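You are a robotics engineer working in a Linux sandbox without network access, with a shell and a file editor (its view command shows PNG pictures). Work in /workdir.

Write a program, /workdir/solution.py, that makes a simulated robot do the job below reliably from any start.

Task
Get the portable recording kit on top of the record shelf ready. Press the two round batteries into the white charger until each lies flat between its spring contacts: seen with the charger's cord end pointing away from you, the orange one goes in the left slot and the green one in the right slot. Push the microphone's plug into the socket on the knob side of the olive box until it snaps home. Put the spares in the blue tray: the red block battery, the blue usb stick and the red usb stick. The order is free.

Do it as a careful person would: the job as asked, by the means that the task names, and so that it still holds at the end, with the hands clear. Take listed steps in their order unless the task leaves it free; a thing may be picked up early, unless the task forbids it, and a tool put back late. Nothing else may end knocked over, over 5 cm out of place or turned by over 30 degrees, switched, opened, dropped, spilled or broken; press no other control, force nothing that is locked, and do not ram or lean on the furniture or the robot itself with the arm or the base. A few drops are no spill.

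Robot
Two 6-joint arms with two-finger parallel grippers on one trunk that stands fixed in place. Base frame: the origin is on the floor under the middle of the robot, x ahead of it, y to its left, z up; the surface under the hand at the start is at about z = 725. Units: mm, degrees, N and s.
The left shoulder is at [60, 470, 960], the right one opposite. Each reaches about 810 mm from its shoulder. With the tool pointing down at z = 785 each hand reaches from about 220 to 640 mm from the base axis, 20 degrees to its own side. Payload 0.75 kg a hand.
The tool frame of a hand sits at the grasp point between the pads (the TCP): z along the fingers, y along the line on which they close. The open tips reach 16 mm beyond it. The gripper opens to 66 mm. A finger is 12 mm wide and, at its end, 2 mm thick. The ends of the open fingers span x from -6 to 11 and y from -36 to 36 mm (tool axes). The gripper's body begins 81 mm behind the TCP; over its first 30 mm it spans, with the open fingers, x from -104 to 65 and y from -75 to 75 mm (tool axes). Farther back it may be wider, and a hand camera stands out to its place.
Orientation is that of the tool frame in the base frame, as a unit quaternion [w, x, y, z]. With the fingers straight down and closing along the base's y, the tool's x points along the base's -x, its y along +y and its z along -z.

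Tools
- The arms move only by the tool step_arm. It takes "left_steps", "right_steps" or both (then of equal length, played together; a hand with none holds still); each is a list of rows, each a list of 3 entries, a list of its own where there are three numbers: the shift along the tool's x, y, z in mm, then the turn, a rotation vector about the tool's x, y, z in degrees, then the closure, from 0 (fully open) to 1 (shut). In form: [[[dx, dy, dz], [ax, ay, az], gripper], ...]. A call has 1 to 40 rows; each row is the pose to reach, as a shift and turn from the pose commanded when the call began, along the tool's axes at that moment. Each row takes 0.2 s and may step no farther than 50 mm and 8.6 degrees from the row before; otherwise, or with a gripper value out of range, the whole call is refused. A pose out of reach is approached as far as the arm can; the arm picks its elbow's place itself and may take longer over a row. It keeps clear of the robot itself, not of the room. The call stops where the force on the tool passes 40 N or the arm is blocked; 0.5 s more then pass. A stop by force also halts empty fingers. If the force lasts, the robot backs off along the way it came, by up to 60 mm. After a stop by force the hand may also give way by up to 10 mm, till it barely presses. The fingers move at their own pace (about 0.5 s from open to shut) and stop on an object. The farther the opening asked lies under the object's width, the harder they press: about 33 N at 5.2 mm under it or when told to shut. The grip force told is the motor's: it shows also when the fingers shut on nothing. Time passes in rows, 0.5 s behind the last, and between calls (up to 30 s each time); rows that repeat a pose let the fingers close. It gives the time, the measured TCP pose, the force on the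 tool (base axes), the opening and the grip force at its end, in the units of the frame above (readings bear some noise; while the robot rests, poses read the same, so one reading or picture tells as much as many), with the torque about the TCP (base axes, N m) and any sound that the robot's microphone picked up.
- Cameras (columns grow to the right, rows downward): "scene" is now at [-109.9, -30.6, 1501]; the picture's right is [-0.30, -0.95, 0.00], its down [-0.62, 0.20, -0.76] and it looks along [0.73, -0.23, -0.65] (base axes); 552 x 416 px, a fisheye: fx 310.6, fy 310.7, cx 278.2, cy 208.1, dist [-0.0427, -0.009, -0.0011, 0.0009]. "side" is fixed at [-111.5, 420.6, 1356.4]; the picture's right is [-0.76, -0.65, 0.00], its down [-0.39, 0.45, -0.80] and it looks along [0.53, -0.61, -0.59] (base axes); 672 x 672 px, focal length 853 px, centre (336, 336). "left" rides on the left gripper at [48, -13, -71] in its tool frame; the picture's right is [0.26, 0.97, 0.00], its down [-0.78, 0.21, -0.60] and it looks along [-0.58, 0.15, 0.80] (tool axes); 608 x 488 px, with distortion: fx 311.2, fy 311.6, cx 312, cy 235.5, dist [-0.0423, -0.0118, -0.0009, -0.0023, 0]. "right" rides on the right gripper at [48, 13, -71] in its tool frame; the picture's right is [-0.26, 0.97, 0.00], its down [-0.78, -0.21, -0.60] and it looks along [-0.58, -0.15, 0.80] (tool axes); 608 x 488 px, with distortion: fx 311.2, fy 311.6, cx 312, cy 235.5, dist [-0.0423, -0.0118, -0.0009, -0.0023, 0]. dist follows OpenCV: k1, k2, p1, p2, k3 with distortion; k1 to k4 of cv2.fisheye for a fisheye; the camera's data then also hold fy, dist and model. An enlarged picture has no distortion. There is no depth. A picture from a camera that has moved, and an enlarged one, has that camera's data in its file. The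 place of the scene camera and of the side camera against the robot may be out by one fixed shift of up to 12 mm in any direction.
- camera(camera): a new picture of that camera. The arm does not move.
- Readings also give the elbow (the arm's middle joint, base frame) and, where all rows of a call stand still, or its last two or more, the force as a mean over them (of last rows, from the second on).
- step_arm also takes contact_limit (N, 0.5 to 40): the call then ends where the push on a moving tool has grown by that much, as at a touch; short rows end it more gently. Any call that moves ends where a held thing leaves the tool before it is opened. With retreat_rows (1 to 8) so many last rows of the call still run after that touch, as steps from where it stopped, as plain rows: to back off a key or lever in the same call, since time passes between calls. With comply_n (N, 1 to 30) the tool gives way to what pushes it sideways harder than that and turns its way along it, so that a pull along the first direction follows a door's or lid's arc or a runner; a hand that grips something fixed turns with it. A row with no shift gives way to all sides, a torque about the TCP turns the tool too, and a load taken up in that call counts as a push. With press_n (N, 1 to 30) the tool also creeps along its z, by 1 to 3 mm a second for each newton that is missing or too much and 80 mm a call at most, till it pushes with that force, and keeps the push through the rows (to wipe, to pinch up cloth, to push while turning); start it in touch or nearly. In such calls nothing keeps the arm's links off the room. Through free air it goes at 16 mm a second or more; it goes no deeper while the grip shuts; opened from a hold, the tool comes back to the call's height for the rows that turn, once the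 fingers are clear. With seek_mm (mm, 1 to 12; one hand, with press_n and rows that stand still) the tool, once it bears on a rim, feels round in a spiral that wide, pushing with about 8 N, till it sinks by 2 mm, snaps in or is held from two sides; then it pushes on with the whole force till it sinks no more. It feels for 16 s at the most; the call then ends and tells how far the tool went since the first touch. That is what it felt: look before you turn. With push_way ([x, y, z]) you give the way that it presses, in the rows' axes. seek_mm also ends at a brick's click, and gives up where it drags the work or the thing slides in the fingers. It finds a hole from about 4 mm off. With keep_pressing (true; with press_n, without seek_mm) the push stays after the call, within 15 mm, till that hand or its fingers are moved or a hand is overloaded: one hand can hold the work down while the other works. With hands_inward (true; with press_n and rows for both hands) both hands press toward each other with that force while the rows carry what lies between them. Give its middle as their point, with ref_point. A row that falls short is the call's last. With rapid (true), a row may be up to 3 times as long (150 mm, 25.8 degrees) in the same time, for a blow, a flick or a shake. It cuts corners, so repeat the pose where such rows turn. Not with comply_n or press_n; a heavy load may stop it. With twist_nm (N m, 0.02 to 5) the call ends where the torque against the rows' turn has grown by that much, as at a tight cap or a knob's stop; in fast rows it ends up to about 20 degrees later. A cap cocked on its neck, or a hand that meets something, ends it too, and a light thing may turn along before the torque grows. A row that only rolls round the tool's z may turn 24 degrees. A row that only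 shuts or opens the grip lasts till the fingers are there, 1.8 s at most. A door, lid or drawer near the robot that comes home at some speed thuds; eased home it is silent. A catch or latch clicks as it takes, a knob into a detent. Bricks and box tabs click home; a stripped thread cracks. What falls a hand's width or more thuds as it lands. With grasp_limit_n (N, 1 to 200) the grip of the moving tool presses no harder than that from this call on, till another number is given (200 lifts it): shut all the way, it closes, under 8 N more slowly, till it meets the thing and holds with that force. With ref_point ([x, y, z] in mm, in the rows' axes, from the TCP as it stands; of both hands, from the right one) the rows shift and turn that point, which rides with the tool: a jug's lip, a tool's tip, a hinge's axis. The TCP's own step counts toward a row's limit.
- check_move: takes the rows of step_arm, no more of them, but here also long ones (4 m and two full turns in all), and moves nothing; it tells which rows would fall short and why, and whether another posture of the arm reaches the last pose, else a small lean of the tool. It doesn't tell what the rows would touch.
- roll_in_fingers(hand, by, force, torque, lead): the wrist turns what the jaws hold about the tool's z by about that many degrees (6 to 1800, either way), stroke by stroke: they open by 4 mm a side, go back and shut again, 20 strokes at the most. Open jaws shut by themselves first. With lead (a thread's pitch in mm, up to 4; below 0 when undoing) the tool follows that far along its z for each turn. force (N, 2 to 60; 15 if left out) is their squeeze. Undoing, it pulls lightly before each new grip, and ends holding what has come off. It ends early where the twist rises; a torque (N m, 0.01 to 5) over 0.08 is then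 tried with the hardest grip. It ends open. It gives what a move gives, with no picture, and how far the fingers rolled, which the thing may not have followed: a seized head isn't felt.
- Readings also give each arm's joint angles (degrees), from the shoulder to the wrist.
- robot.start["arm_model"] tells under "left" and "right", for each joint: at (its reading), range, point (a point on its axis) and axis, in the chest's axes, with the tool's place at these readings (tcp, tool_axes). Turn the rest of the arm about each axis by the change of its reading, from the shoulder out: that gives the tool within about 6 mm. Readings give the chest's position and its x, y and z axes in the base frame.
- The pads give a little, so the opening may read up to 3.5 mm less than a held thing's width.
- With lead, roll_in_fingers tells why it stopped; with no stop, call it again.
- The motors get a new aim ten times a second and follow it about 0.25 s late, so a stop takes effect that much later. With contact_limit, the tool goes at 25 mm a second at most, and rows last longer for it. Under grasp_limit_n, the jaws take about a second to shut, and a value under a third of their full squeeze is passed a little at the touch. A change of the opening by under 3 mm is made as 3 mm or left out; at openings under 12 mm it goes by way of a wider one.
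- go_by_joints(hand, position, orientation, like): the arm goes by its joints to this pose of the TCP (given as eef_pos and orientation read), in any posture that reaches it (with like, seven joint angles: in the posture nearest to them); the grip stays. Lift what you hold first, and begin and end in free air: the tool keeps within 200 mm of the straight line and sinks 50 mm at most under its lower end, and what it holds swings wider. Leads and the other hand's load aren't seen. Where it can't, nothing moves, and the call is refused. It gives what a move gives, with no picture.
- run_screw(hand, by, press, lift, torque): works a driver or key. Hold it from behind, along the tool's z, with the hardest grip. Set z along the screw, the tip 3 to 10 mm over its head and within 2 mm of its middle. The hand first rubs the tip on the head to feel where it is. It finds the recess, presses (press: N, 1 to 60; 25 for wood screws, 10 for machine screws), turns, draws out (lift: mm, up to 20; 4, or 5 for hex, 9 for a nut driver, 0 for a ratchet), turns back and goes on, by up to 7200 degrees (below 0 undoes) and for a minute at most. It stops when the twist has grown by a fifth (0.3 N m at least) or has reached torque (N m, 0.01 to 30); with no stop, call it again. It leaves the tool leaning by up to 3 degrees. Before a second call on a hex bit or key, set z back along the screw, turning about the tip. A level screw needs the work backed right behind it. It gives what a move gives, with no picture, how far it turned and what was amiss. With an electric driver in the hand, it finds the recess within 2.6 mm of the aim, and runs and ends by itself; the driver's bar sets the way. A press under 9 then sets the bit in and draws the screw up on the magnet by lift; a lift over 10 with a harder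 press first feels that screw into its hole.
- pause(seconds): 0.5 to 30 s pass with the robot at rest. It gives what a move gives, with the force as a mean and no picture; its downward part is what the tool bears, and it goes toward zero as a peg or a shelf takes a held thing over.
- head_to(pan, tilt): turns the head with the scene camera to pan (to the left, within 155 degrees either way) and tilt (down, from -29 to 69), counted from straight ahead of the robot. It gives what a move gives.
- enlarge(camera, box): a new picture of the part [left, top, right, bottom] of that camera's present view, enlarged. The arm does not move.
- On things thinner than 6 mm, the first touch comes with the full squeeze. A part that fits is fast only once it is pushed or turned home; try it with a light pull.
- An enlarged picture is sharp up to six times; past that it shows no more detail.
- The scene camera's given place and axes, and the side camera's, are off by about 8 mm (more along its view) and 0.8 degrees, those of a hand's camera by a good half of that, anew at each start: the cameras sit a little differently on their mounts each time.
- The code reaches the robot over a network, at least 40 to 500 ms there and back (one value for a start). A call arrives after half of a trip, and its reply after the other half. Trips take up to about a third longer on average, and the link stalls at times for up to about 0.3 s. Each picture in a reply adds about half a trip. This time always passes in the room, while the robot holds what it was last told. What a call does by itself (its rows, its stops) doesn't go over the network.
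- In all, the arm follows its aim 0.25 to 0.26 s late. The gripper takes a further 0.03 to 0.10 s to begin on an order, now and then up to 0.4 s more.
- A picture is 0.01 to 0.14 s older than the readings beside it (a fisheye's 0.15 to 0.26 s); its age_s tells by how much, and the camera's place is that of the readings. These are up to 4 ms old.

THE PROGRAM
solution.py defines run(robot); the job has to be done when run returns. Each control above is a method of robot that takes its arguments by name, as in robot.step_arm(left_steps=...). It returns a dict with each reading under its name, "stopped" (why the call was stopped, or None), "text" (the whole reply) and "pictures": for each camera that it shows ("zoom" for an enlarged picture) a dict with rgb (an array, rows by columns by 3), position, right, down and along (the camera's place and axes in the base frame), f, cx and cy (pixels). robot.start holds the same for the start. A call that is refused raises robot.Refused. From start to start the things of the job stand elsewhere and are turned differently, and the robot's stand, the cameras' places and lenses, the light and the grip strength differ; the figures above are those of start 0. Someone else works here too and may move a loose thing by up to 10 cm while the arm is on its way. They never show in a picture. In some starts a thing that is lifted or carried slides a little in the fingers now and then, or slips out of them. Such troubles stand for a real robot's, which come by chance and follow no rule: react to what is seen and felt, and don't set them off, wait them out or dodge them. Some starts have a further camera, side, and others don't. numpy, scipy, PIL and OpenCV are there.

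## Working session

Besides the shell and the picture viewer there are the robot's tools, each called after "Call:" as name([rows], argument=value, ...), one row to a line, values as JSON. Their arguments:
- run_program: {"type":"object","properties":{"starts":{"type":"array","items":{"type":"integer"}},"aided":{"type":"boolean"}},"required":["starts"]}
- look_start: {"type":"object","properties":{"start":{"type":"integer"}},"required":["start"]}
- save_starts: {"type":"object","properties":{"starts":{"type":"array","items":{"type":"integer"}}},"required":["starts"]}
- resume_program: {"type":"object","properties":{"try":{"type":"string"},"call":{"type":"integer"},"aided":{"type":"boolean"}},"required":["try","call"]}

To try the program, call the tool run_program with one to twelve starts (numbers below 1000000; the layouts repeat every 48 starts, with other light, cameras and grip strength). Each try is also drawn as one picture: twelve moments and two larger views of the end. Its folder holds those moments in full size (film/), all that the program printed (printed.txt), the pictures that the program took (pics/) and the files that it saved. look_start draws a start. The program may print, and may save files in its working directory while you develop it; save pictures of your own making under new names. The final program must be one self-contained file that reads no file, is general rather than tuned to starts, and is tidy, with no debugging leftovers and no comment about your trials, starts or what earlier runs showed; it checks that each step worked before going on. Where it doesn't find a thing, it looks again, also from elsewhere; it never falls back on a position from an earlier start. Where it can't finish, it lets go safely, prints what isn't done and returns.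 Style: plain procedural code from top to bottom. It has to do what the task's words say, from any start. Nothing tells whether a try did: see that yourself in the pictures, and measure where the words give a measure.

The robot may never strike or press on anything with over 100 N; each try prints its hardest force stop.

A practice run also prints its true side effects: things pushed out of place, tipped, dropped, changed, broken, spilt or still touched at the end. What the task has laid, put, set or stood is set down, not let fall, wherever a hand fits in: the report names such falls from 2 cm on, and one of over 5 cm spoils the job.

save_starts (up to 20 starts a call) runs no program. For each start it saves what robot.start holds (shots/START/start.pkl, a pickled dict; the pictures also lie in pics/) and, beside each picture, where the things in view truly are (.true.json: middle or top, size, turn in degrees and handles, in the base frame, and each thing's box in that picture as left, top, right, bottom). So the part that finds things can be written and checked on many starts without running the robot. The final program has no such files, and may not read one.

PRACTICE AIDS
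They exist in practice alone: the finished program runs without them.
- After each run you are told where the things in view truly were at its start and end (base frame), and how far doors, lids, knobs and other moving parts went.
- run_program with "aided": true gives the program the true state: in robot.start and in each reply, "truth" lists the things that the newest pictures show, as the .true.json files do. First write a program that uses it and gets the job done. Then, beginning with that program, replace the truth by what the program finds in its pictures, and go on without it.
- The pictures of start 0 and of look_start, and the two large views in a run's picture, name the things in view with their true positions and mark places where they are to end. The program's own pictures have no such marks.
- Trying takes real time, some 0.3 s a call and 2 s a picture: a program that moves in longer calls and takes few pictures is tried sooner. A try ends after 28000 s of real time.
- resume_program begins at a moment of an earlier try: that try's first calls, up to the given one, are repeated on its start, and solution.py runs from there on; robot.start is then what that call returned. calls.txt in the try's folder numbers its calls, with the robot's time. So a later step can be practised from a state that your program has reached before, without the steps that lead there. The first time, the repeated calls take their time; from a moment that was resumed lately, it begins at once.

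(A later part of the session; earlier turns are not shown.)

Call:
run_program(starts=[112,113,114,115,116,117,118,119,120,121], aided=true)

```text
start 112: the program ran to its end; ended at 559 s after 278 calls; force stops 1, the hardest at 40 N; side effects: none; picture: runs/062_start112/film.png
truly, at the start (base frame, mm): rechargeable battery middle [309.0, -196.0, 732.0], turned 0.0 degrees; first charger slot top [449.0, -107.0, 743.0], turned 90.0 degrees; rechargeable battery middle [369.0, 33.0, 732.0], turned -12.0 degrees; second charger slot top [411.0, -107.0, 743.0], turned 90.0 degrees; usb stick middle [351.0, 90.0, 729.0], turned 90.0 degrees; blue battery tray middle [485.0, 103.0, 732.0], turned -171.0 degrees; usb stick middle [571.0, 20.0, 729.0], turned 90.0 degrees; block battery middle [281.0, -1.0, 749.0], turned -4.0 degrees; microphone plug middle [358.0, -250.0, 731.0], turned 90.0 degrees; interface input socket middle [457.0, -214.0, 748.0], turned -90.0 degrees; interface volume knob middle [449.0, -330.0, 753.0], turned to 135.0 degrees (shut 0.0, open 270.0); interface gain knob middle [449.0, -250.0, 748.0], turned to 135.0 degrees (shut 0.0, open 270.0); olive audio interface middle [520.0, -280.0, 751.0], turned -90.0 degrees; microphone cord middle [419.0, -372.0, 742.0]; charger mains cord middle [542.0, -165.0, 729.0]; battery charger middle [430.0, -100.0, 739.0], turned 180.0 degrees
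truly, at the end (base frame, mm): rechargeable battery middle [449.0, -109.0, 750.0], turned 91.0 degrees; first charger slot top [449.0, -109.0, 743.0], turned 90.0 degrees; rechargeable battery middle [411.0, -109.0, 750.0], turned -91.0 degrees; second charger slot top [411.0, -109.0, 743.0], turned 90.0 degrees; usb stick middle [451.0, 95.0, 733.0], turned -172.0 degrees; blue battery tray middle [487.0, 101.0, 732.0], turned -171.0 degrees; usb stick middle [516.0, 100.0, 733.0], turned 8.0 degrees; block battery middle [483.0, 87.0, 753.0], turned -81.0 degrees; microphone plug middle [435.0, -214.0, 748.0], turned -87.0 degrees; interface input socket middle [455.0, -213.0, 748.0], turned -87.0 degrees; microphone cord middle [401.0, -379.0, 740.0]; interface volume knob middle [452.0, -330.0, 752.0], turned to 135.0 degrees (shut 0.0, open 270.0); headphones middle [450.0, 360.0, 762.0], turned 90.0 degrees; interface gain knob middle [449.0, -250.0, 748.0], turned to 135.0 degrees (shut 0.0, open 270.0); olive audio interface middle [521.0, -276.0, 751.0], turned -87.0 degrees; microphone middle [521.0, -515.0, 744.0], turned 87.0 degrees
truly, parts that move: interface volume knob turns from 0 (shut) to 270 (open) degrees: 135 at the start, 135 to 135 on the way, 135 at the end; interface gain knob turns from 0 (shut) to 270 (open) degrees: 135 at the start, 135 to 135 on the way, 135 at the end
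278 The recording kit is ready.

start 113: the program ran to its end; ended at 610 s after 276 calls; force stops 1, the hardest at 40 N; side effects: none; picture: runs/062_start113/film.png
truly, at the start (base frame, mm): rechargeable battery middle [301.0, -79.0, 732.0], turned 8.0 degrees; first charger slot top [449.0, -57.0, 743.0], turned 90.0 degrees; rechargeable battery middle [301.0, -139.0, 732.0], turned -134.0 degrees; second charger slot top [411.0, -57.0, 743.0], turned 90.0 degrees; usb stick middle [351.0, 140.0, 729.0], turned 90.0 degrees; blue battery tray middle [476.0, 104.0, 732.0], turned -79.0 degrees; usb stick middle [571.0, 70.0, 729.0], turned 90.0 degrees; block battery middle [325.0, 217.0, 749.0], turned 20.0 degrees; microphone plug middle [358.0, -200.0, 731.0], turned 90.0 degrees; interface input socket middle [457.0, -164.0, 748.0], turned -90.0 degrees; interface gain knob middle [449.0, -200.0, 748.0], turned to 135.0 degrees (shut 0.0, open 270.0); interface volume knob middle [449.0, -280.0, 753.0], turned to 135.0 degrees (shut 0.0, open 270.0); battery charger middle [430.0, -50.0, 739.0], turned 180.0 degrees; olive audio interface middle [520.0, -230.0, 751.0], turned -90.0 degrees; microphone cord middle [419.0, -322.0, 742.0]; charger mains cord middle [542.0, -115.0, 729.0]
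truly, at the end (base frame, mm): rechargeable battery middle [447.0, -62.0, 750.0], turned -90.0 degrees; first charger slot top [448.0, -62.0, 743.0], turned 90.0 degrees; rechargeable battery middle [410.0, -60.0, 750.0], turned 90.0 degrees; second charger slot top [411.0, -61.0, 743.0], turned 90.0 degrees; usb stick middle [488.0, 64.0, 733.0], turned -80.0 degrees; blue battery tray middle [478.0, 101.0, 732.0], turned -80.0 degrees; usb stick middle [470.0, 135.0, 733.0], turned 101.0 degrees; block battery middle [478.0, 98.0, 753.0], turned -154.0 degrees; microphone plug middle [437.0, -164.0, 748.0], turned -86.0 degrees; interface input socket middle [457.0, -163.0, 748.0], turned -86.0 degrees; microphone cord middle [401.0, -330.0, 740.0]; headphones middle [450.0, 410.0, 762.0], turned 90.0 degrees; interface volume knob middle [457.0, -279.0, 752.0], turned to 135.0 degrees (shut 0.0, open 270.0); interface gain knob middle [451.0, -199.0, 748.0], turned to 135.0 degrees (shut 0.0, open 270.0); microphone middle [521.0, -465.0, 744.0], turned 87.0 degrees; olive audio interface middle [524.0, -224.0, 751.0], turned -86.0 degrees
truly, parts that move: interface gain knob turns from 0 (shut) to 270 (open) degrees: 135 at the start, 135 to 135 on the way, 135 at the end; interface volume knob turns from 0 (shut) to 270 (open) degrees: 135 at the start, 135 to 135 on the way, 135 at the end
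274 the orange battery has been moved
276 The recording kit is ready.

start 114: the program ran to its end; ended at 679 s after 280 calls; force stops 1, the hardest at 40 N; side effects: none; picture: runs/062_start114/film.png
truly, at the start (base frame, mm): rechargeable battery middle [342.0, -93.0, 732.0], turned 179.0 degrees; first charger slot top [449.0, -57.0, 743.0], turned 90.0 degrees; rechargeable battery middle [269.0, -21.0, 732.0], turned -37.0 degrees; second charger slot top [411.0, -57.0, 743.0], turned 90.0 degrees; usb stick middle [351.0, 140.0, 729.0], turned 90.0 degrees; blue battery tray middle [466.0, 168.0, 732.0], turned 40.0 degrees; usb stick middle [571.0, 70.0, 729.0], turned 90.0 degrees; block battery middle [312.0, 176.0, 749.0], turned -36.0 degrees; microphone plug middle [358.0, -200.0, 731.0], turned 90.0 degrees; interface input socket middle [457.0, -164.0, 748.0], turned -90.0 degrees; interface gain knob middle [449.0, -200.0, 748.0], turned to 135.0 degrees (shut 0.0, open 270.0); interface volume knob middle [449.0, -280.0, 753.0], turned to 135.0 degrees (shut 0.0, open 270.0); olive audio interface middle [520.0, -230.0, 751.0], turned -90.0 degrees; microphone cord middle [419.0, -322.0, 742.0]; battery charger middle [430.0, -50.0, 739.0], turned -180.0 degrees; charger mains cord middle [542.0, -115.0, 729.0]
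truly, at the end (base frame, mm): rechargeable battery middle [449.0, -61.0, 750.0], turned -90.0 degrees; first charger slot top [450.0, -61.0, 743.0], turned 90.0 degrees; rechargeable battery middle [414.0, -61.0, 750.0], turned 89.0 degrees; second charger slot top [413.0, -61.0, 743.0], turned 90.0 degrees; usb stick middle [500.0, 184.0, 733.0], turned -140.0 degrees; blue battery tray middle [472.0, 163.0, 732.0], turned 39.0 degrees; usb stick middle [442.0, 141.0, 733.0], turned 25.0 degrees; block battery middle [475.0, 149.0, 753.0], turned 99.0 degrees; microphone plug middle [437.0, -164.0, 748.0], turned -86.0 degrees; interface input socket middle [457.0, -163.0, 748.0], turned -86.0 degrees; microphone cord middle [402.0, -329.0, 740.0]; headphones middle [450.0, 410.0, 762.0], turned 90.0 degrees; interface volume knob middle [456.0, -279.0, 752.0], turned to 135.0 degrees (shut 0.0, open 270.0); interface gain knob middle [451.0, -199.0, 748.0], turned to 135.0 degrees (shut 0.0, open 270.0); microphone middle [521.0, -465.0, 744.0], turned 87.0 degrees; olive audio interface middle [524.0, -225.0, 751.0], turned -86.0 degrees
truly, parts that move: interface gain knob turns from 0 (shut) to 270 (open) degrees: 135 at the start, 135 to 135 on the way, 135 at the end; interface volume knob turns from 0 (shut) to 270 (open) degrees: 135 at the start, 135 to 135 on the way, 135 at the end
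280 The recording kit is ready.

start 115: the program ran to its end; ended at 643 s after 262 calls; force stops 1, the hardest at 40 N; side effects: none; picture: runs/062_start115/film.png
truly, at the start (base frame, mm): rechargeable battery middle [316.0, -42.0, 732.0], turned 119.0 degrees; first charger slot top [449.0, -57.0, 743.0], turned 90.0 degrees; rechargeable battery middle [286.0, 123.0, 732.0], turned -121.0 degrees; second charger slot top [411.0, -57.0, 743.0], turned 90.0 degrees; usb stick middle [351.0, 140.0, 729.0], turned 90.0 degrees; blue battery tray middle [446.0, 221.0, 732.0], turned 8.0 degrees; usb stick middle [571.0, 70.0, 729.0], turned 90.0 degrees; block battery middle [298.0, 186.0, 749.0], turned -22.0 degrees; microphone plug middle [358.0, -200.0, 731.0], turned 90.0 degrees; interface input socket middle [457.0, -164.0, 748.0], turned -90.0 degrees; interface gain knob middle [449.0, -200.0, 748.0], turned to 135.0 degrees (shut 0.0, open 270.0); battery charger middle [430.0, -50.0, 739.0], turned 180.0 degrees; interface volume knob middle [449.0, -280.0, 753.0], turned to 135.0 degrees (shut 0.0, open 270.0); olive audio interface middle [520.0, -230.0, 751.0], turned -90.0 degrees; microphone cord middle [419.0, -322.0, 742.0]; charger mains cord middle [542.0, -115.0, 729.0]
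truly, at the end (base frame, mm): rechargeable battery middle [448.0, -57.0, 750.0], turned -89.0 degrees; first charger slot top [446.0, -58.0, 743.0], turned 91.0 degrees; rechargeable battery middle [410.0, -60.0, 750.0], turned 91.0 degrees; second charger slot top [409.0, -59.0, 743.0], turned 91.0 degrees; usb stick middle [411.0, 217.0, 733.0], turned -172.0 degrees; blue battery tray middle [446.0, 221.0, 732.0], turned 8.0 degrees; usb stick middle [483.0, 224.0, 733.0], turned -172.0 degrees; block battery middle [448.0, 203.0, 753.0], turned -172.0 degrees; microphone plug middle [440.0, -162.0, 748.0], turned -87.0 degrees; interface input socket middle [459.0, -160.0, 748.0], turned -87.0 degrees; microphone cord middle [402.0, -328.0, 740.0]; headphones middle [450.0, 410.0, 762.0], turned 90.0 degrees; interface volume knob middle [457.0, -277.0, 752.0], turned to 135.0 degrees (shut 0.0, open 270.0); interface gain knob middle [453.0, -197.0, 748.0], turned to 135.0 degrees (shut 0.0, open 270.0); microphone middle [521.0, -465.0, 744.0], turned 87.0 degrees; olive audio interface middle [526.0, -223.0, 751.0], turned -87.0 degrees
truly, parts that move: interface gain knob turns from 0 (shut) to 270 (open) degrees: 135 at the start, 135 to 135 on the way, 135 at the end; interface volume knob turns from 0 (shut) to 270 (open) degrees: 135 at the start, 135 to 135 on the way, 135 at the end
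90 the arm was stopped in row 3 (right hand): the held thing left the tool; the commanded pose is now the measured one
262 The recording kit is ready.

start 116: the program ran to its end; ended at 652 s after 320 calls; force stops 1, the hardest at 40 N; side effects: none; picture: runs/062_start116/film.png
truly, at the start (base frame, mm): rechargeable battery middle [282.0, -110.0, 732.0], turned -132.0 degrees; first charger slot top [449.0, -57.0, 743.0], turned 90.0 degrees; rechargeable battery middle [349.0, 7.0, 732.0], turned 117.0 degrees; second charger slot top [411.0, -57.0, 743.0], turned 90.0 degrees; usb stick middle [351.0, 140.0, 729.0], turned 90.0 degrees; blue battery tray middle [490.0, 164.0, 732.0], turned 146.0 degrees; usb stick middle [571.0, 70.0, 729.0], turned 90.0 degrees; block battery middle [412.0, 56.0, 749.0], turned 158.0 degrees; microphone plug middle [358.0, -200.0, 731.0], turned 90.0 degrees; interface input socket middle [457.0, -164.0, 748.0], turned -90.0 degrees; interface gain knob middle [449.0, -200.0, 748.0], turned to 135.0 degrees (shut 0.0, open 270.0); interface volume knob middle [449.0, -280.0, 753.0], turned to 135.0 degrees (shut 0.0, open 270.0); microphone cord middle [419.0, -322.0, 742.0]; olive audio interface middle [520.0, -230.0, 751.0], turned -90.0 degrees; battery charger middle [430.0, -50.0, 739.0], turned 180.0 degrees; charger mains cord middle [542.0, -115.0, 729.0]
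truly, at the end (base frame, mm): rechargeable battery middle [446.0, -64.0, 750.0], turned 92.0 degrees; first charger slot top [444.0, -65.0, 743.0], turned 92.0 degrees; rechargeable battery middle [408.0, -66.0, 750.0], turned -87.0 degrees; second charger slot top [407.0, -66.0, 743.0], turned 92.0 degrees; usb stick middle [518.0, 141.0, 733.0], turned 146.0 degrees; blue battery tray middle [491.0, 163.0, 732.0], turned 146.0 degrees; usb stick middle [468.0, 177.0, 733.0], turned -33.0 degrees; block battery middle [504.0, 168.0, 753.0], turned -124.0 degrees; microphone plug middle [440.0, -163.0, 748.0], turned -87.0 degrees; interface input socket middle [460.0, -162.0, 748.0], turned -87.0 degrees; microphone cord middle [402.0, -329.0, 740.0]; headphones middle [450.0, 410.0, 762.0], turned 90.0 degrees; interface volume knob middle [458.0, -279.0, 752.0], turned to 135.0 degrees (shut 0.0, open 270.0); interface gain knob middle [453.0, -199.0, 748.0], turned to 135.0 degrees (shut 0.0, open 270.0); microphone middle [521.0, -465.0, 744.0], turned 87.0 degrees; olive audio interface middle [526.0, -225.0, 751.0], turned -87.0 degrees
truly, parts that move: interface gain knob turns from 0 (shut) to 270 (open) degrees: 135 at the start, 135 to 135 on the way, 135 at the end; interface volume knob turns from 0 (shut) to 270 (open) degrees: 135 at the start, 135 to 135 on the way, 135 at the end
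125 the green battery has been moved
320 The recording kit is ready.

start 117: the program ran to its end; ended at 625 s after 267 calls; force stops 0; side effects: none; picture: runs/062_start117/film.png
truly, at the start (base frame, mm): rechargeable battery middle [284.0, -106.0, 732.0], turned -50.0 degrees; first charger slot top [449.0, -107.0, 743.0], turned 90.0 degrees; rechargeable battery middle [283.0, 93.0, 732.0], turned -122.0 degrees; second charger slot top [411.0, -107.0, 743.0], turned 90.0 degrees; usb stick middle [351.0, 90.0, 729.0], turned 90.0 degrees; blue battery tray middle [483.0, 66.0, 732.0], turned -79.0 degrees; usb stick middle [571.0, 20.0, 729.0], turned 90.0 degrees; block battery middle [301.0, 18.0, 749.0], turned 158.0 degrees; microphone plug middle [358.0, -250.0, 731.0], turned 90.0 degrees; interface input socket middle [457.0, -214.0, 748.0], turned -90.0 degrees; interface gain knob middle [449.0, -250.0, 748.0], turned to 135.0 degrees (shut 0.0, open 270.0); interface volume knob middle [449.0, -330.0, 753.0], turned to 135.0 degrees (shut 0.0, open 270.0); battery charger middle [430.0, -100.0, 739.0], turned -180.0 degrees; olive audio interface middle [520.0, -280.0, 751.0], turned -90.0 degrees; microphone cord middle [419.0, -372.0, 742.0]; headphones middle [450.0, 360.0, 762.0], turned 90.0 degrees
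truly, at the end (base frame, mm): rechargeable battery middle [450.0, -109.0, 750.0], turned 90.0 degrees; first charger slot top [449.0, -110.0, 743.0], turned 90.0 degrees; rechargeable battery middle [412.0, -112.0, 750.0], turned 90.0 degrees; second charger slot top [412.0, -111.0, 743.0], turned 90.0 degrees; usb stick middle [474.0, 102.0, 733.0], turned -79.0 degrees; blue battery tray middle [481.0, 66.0, 732.0], turned -79.0 degrees; usb stick middle [487.0, 37.0, 733.0], turned 102.0 degrees; block battery middle [481.0, 67.0, 753.0], turned 175.0 degrees; microphone plug middle [435.0, -216.0, 748.0], turned -87.0 degrees; interface input socket middle [455.0, -215.0, 747.0], turned -87.0 degrees; microphone cord middle [400.0, -381.0, 740.0]; interface volume knob middle [452.0, -331.0, 752.0], turned to 135.0 degrees (shut 0.0, open 270.0); headphones middle [450.0, 360.0, 762.0], turned 90.0 degrees; interface gain knob middle [448.0, -251.0, 747.0], turned to 135.0 degrees (shut 0.0, open 270.0); olive audio interface middle [521.0, -278.0, 751.0], turned -87.0 degrees; microphone middle [521.0, -515.0, 744.0], turned 87.0 degrees
truly, parts that move: interface gain knob turns from 0 (shut) to 270 (open) degrees: 135 at the start, 135 to 135 on the way, 135 at the end; interface volume knob turns from 0 (shut) to 270 (open) degrees: 135 at the start, 135 to 135 on the way, 135 at the end
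267 The recording kit is ready.

start 118: the program ran to its end; ended at 581 s after 277 calls; force stops 0; side effects: none; picture: runs/062_start118/film.png
truly, at the start (base frame, mm): rechargeable battery middle [294.0, 51.0, 732.0], turned 162.0 degrees; first charger slot top [449.0, -57.0, 743.0], turned 90.0 degrees; rechargeable battery middle [286.0, -18.0, 732.0], turned 138.0 degrees; second charger slot top [411.0, -57.0, 743.0], turned 90.0 degrees; usb stick middle [351.0, 140.0, 729.0], turned 90.0 degrees; blue battery tray middle [523.0, 181.0, 732.0], turned -177.0 degrees; usb stick middle [571.0, 70.0, 729.0], turned 90.0 degrees; block battery middle [342.0, -26.0, 749.0], turned 117.0 degrees; microphone plug middle [358.0, -200.0, 731.0], turned 90.0 degrees; interface input socket middle [457.0, -164.0, 748.0], turned -90.0 degrees; battery charger middle [430.0, -50.0, 739.0], turned -180.0 degrees; interface gain knob middle [449.0, -200.0, 748.0], turned to 135.0 degrees (shut 0.0, open 270.0); interface volume knob middle [449.0, -280.0, 753.0], turned to 135.0 degrees (shut 0.0, open 270.0); microphone cord middle [419.0, -322.0, 742.0]; olive audio interface middle [520.0, -230.0, 751.0], turned -90.0 degrees; charger mains cord middle [542.0, -115.0, 729.0]
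truly, at the end (base frame, mm): rechargeable battery middle [443.0, -62.0, 750.0], turned 92.0 degrees; first charger slot top [444.0, -61.0, 743.0], turned 92.0 degrees; rechargeable battery middle [408.0, -62.0, 750.0], turned 92.0 degrees; second charger slot top [407.0, -62.0, 743.0], turned 92.0 degrees; usb stick middle [546.0, 183.0, 733.0], turned -177.0 degrees; blue battery tray middle [523.0, 181.0, 732.0], turned -177.0 degrees; usb stick middle [488.0, 180.0, 733.0], turned 3.0 degrees; block battery middle [519.0, 168.0, 753.0], turned 94.0 degrees; microphone plug middle [435.0, -167.0, 747.0], turned -87.0 degrees; interface input socket middle [455.0, -166.0, 747.0], turned -87.0 degrees; microphone cord middle [401.0, -331.0, 740.0]; headphones middle [450.0, 410.0, 762.0], turned 90.0 degrees; interface volume knob middle [453.0, -282.0, 752.0], turned to 135.0 degrees (shut 0.0, open 270.0); interface gain knob middle [449.0, -202.0, 747.0], turned to 135.0 degrees (shut 0.0, open 270.0); microphone middle [521.0, -465.0, 744.0], turned 87.0 degrees; olive audio interface middle [521.0, -228.0, 751.0], turned -87.0 degrees
truly, parts that move: interface gain knob turns from 0 (shut) to 270 (open) degrees: 135 at the start, 135 to 135 on the way, 135 at the end; interface volume knob turns from 0 (shut) to 270 (open) degrees: 135 at the start, 135 to 135 on the way, 135 at the end
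277 The recording kit is ready.

start 119: the program ran to its end; ended at 560 s after 264 calls; force stops 1, the hardest at 40 N; side effects: none; picture: runs/062_start119/film.png
truly, at the start (base frame, mm): rechargeable battery middle [417.0, -157.0, 732.0], turned 5.0 degrees; first charger slot top [449.0, -57.0, 743.0], turned 90.0 degrees; rechargeable battery middle [327.0, -133.0, 732.0], turned 49.0 degrees; second charger slot top [411.0, -57.0, 743.0], turned 90.0 degrees; usb stick middle [351.0, 140.0, 729.0], turned 90.0 degrees; blue battery tray middle [524.0, 175.0, 732.0], turned -68.0 degrees; usb stick middle [571.0, 70.0, 729.0], turned 90.0 degrees; block battery middle [355.0, 186.0, 749.0], turned 61.0 degrees; microphone plug middle [358.0, -200.0, 731.0], turned 90.0 degrees; interface input socket middle [457.0, -164.0, 748.0], turned -90.0 degrees; interface gain knob middle [449.0, -200.0, 748.0], turned to 135.0 degrees (shut 0.0, open 270.0); interface volume knob middle [449.0, -280.0, 753.0], turned to 135.0 degrees (shut 0.0, open 270.0); olive audio interface middle [520.0, -230.0, 751.0], turned -90.0 degrees; microphone cord middle [419.0, -322.0, 742.0]; battery charger middle [430.0, -50.0, 739.0], turned 180.0 degrees; charger mains cord middle [542.0, -115.0, 729.0]
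truly, at the end (base frame, mm): rechargeable battery middle [448.0, -60.0, 750.0], turned -90.0 degrees; first charger slot top [448.0, -59.0, 743.0], turned 91.0 degrees; rechargeable battery middle [411.0, -59.0, 750.0], turned -89.0 degrees; second charger slot top [410.0, -60.0, 743.0], turned 91.0 degrees; usb stick middle [531.0, 278.0, 733.0], turned -52.0 degrees; blue battery tray middle [545.0, 245.0, 732.0], turned -68.0 degrees; usb stick middle [556.0, 216.0, 733.0], turned 112.0 degrees; block battery middle [545.0, 245.0, 753.0], turned -174.0 degrees; microphone plug middle [439.0, -162.0, 748.0], turned -88.0 degrees; interface input socket middle [459.0, -161.0, 748.0], turned -88.0 degrees; microphone cord middle [402.0, -328.0, 740.0]; headphones middle [450.0, 410.0, 762.0], turned 90.0 degrees; interface volume knob middle [455.0, -277.0, 752.0], turned to 135.0 degrees (shut 0.0, open 270.0); interface gain knob middle [452.0, -197.0, 748.0], turned to 135.0 degrees (shut 0.0, open 270.0); microphone middle [521.0, -465.0, 744.0], turned 87.0 degrees; olive audio interface middle [524.0, -224.0, 751.0], turned -88.0 degrees
truly, parts that move: interface gain knob turns from 0 (shut) to 270 (open) degrees: 135 at the start, 135 to 135 on the way, 135 at the end; interface volume knob turns from 0 (shut) to 270 (open) degrees: 135 at the start, 135 to 135 on the way, 135 at the end
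264 The recording kit is ready.

start 120: the program ran to its end; ended at 628 s after 271 calls; force stops 1, the hardest at 40 N; side effects: none; picture: runs/062_start120/film.png
truly, at the start (base frame, mm): rechargeable battery middle [443.0, -150.0, 732.0], turned -68.0 degrees; first charger slot top [499.0, -57.0, 743.0], turned 90.0 degrees; rechargeable battery middle [371.0, -131.0, 732.0], turned 91.0 degrees; second charger slot top [461.0, -57.0, 743.0], turned 90.0 degrees; usb stick middle [401.0, 140.0, 729.0], turned 90.0 degrees; blue battery tray middle [547.0, 213.0, 732.0], turned -131.0 degrees; usb stick middle [621.0, 70.0, 729.0], turned 90.0 degrees; block battery middle [335.0, 132.0, 749.0], turned -88.0 degrees; microphone plug middle [408.0, -200.0, 731.0], turned 90.0 degrees; interface input socket middle [507.0, -164.0, 748.0], turned -90.0 degrees; battery charger middle [480.0, -50.0, 739.0], turned 180.0 degrees; interface gain knob middle [499.0, -200.0, 748.0], turned to 135.0 degrees (shut 0.0, open 270.0); interface volume knob middle [499.0, -280.0, 753.0], turned to 135.0 degrees (shut 0.0, open 270.0); microphone cord middle [469.0, -322.0, 742.0]; olive audio interface middle [570.0, -230.0, 751.0], turned -90.0 degrees; charger mains cord middle [592.0, -115.0, 729.0]
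truly, at the end (base frame, mm): rechargeable battery middle [497.0, -58.0, 750.0], turned 92.0 degrees; first charger slot top [497.0, -59.0, 743.0], turned 91.0 degrees; rechargeable battery middle [459.0, -60.0, 750.0], turned -90.0 degrees; second charger slot top [460.0, -59.0, 743.0], turned 91.0 degrees; usb stick middle [573.0, 238.0, 733.0], turned 49.0 degrees; blue battery tray middle [547.0, 213.0, 732.0], turned -132.0 degrees; usb stick middle [526.0, 181.0, 733.0], turned 37.0 degrees; block battery middle [544.0, 206.0, 753.0], turned -56.0 degrees; microphone plug middle [487.0, -163.0, 748.0], turned -87.0 degrees; interface input socket middle [507.0, -161.0, 748.0], turned -87.0 degrees; microphone cord middle [451.0, -329.0, 740.0]; headphones middle [500.0, 410.0, 762.0], turned 90.0 degrees; interface volume knob middle [506.0, -278.0, 752.0], turned to 135.0 degrees (shut 0.0, open 270.0); interface gain knob middle [501.0, -198.0, 748.0], turned to 135.0 degrees (shut 0.0, open 270.0); microphone middle [571.0, -465.0, 744.0], turned 87.0 degrees; olive audio interface middle [574.0, -223.0, 751.0], turned -87.0 degrees
truly, parts that move: interface gain knob turns from 0 (shut) to 270 (open) degrees: 135 at the start, 135 to 135 on the way, 135 at the end; interface volume knob turns from 0 (shut) to 270 (open) degrees: 135 at the start, 135 to 135 on the way, 135 at the end
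271 The recording kit is ready.

start 121: the program ran to its end; ended at 563 s after 273 calls; force stops 1, the hardest at 40 N; side effects: none; picture: runs/062_start121/film.png
truly, at the start (base frame, mm): rechargeable battery middle [333.0, 12.0, 732.0], turned -94.0 degrees; first charger slot top [449.0, -107.0, 743.0], turned 90.0 degrees; rechargeable battery middle [273.0, -34.0, 732.0], turned 117.0 degrees; second charger slot top [411.0, -107.0, 743.0], turned 90.0 degrees; usb stick middle [351.0, 90.0, 729.0], turned 90.0 degrees; blue battery tray middle [440.0, 40.0, 732.0], turned 90.0 degrees; usb stick middle [571.0, 20.0, 729.0], turned 90.0 degrees; block battery middle [370.0, 31.0, 749.0], turned -87.0 degrees; microphone plug middle [358.0, -250.0, 731.0], turned 90.0 degrees; interface input socket middle [457.0, -214.0, 748.0], turned -90.0 degrees; interface gain knob middle [449.0, -250.0, 748.0], turned to 135.0 degrees (shut 0.0, open 270.0); interface volume knob middle [449.0, -330.0, 753.0], turned to 135.0 degrees (shut 0.0, open 270.0); battery charger middle [430.0, -100.0, 739.0], turned 180.0 degrees; olive audio interface middle [520.0, -280.0, 751.0], turned -90.0 degrees; microphone cord middle [419.0, -372.0, 742.0]; charger mains cord middle [542.0, -165.0, 729.0]
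truly, at the end (base frame, mm): rechargeable battery middle [450.0, -111.0, 750.0], turned 91.0 degrees; first charger slot top [449.0, -111.0, 743.0], turned 90.0 degrees; rechargeable battery middle [412.0, -111.0, 750.0], turned 90.0 degrees; second charger slot top [411.0, -111.0, 743.0], turned 90.0 degrees; usb stick middle [440.0, 76.0, 733.0], turned 90.0 degrees; blue battery tray middle [441.0, 40.0, 732.0], turned 90.0 degrees; usb stick middle [453.0, 20.0, 733.0], turned 2.0 degrees; block battery middle [423.0, 28.0, 753.0], turned 91.0 degrees; microphone plug middle [438.0, -212.0, 748.0], turned -86.0 degrees; interface input socket middle [458.0, -210.0, 748.0], turned -86.0 degrees; microphone cord middle [401.0, -378.0, 740.0]; interface volume knob middle [458.0, -327.0, 752.0], turned to 135.0 degrees (shut 0.0, open 270.0); headphones middle [450.0, 360.0, 762.0], turned 90.0 degrees; interface gain knob middle [452.0, -247.0, 748.0], turned to 135.0 degrees (shut 0.0, open 270.0); olive audio interface middle [526.0, -272.0, 751.0], turned -86.0 degrees; microphone middle [521.0, -515.0, 744.0], turned 87.0 degrees
truly, parts that move: interface gain knob turns from 0 (shut) to 270 (open) degrees: 135 at the start, 135 to 135 on the way, 135 at the end; interface volume knob turns from 0 (shut) to 270 (open) degrees: 135 at the start, 135 to 135 on the way, 135 at the end
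273 The recording kit is ready.
```

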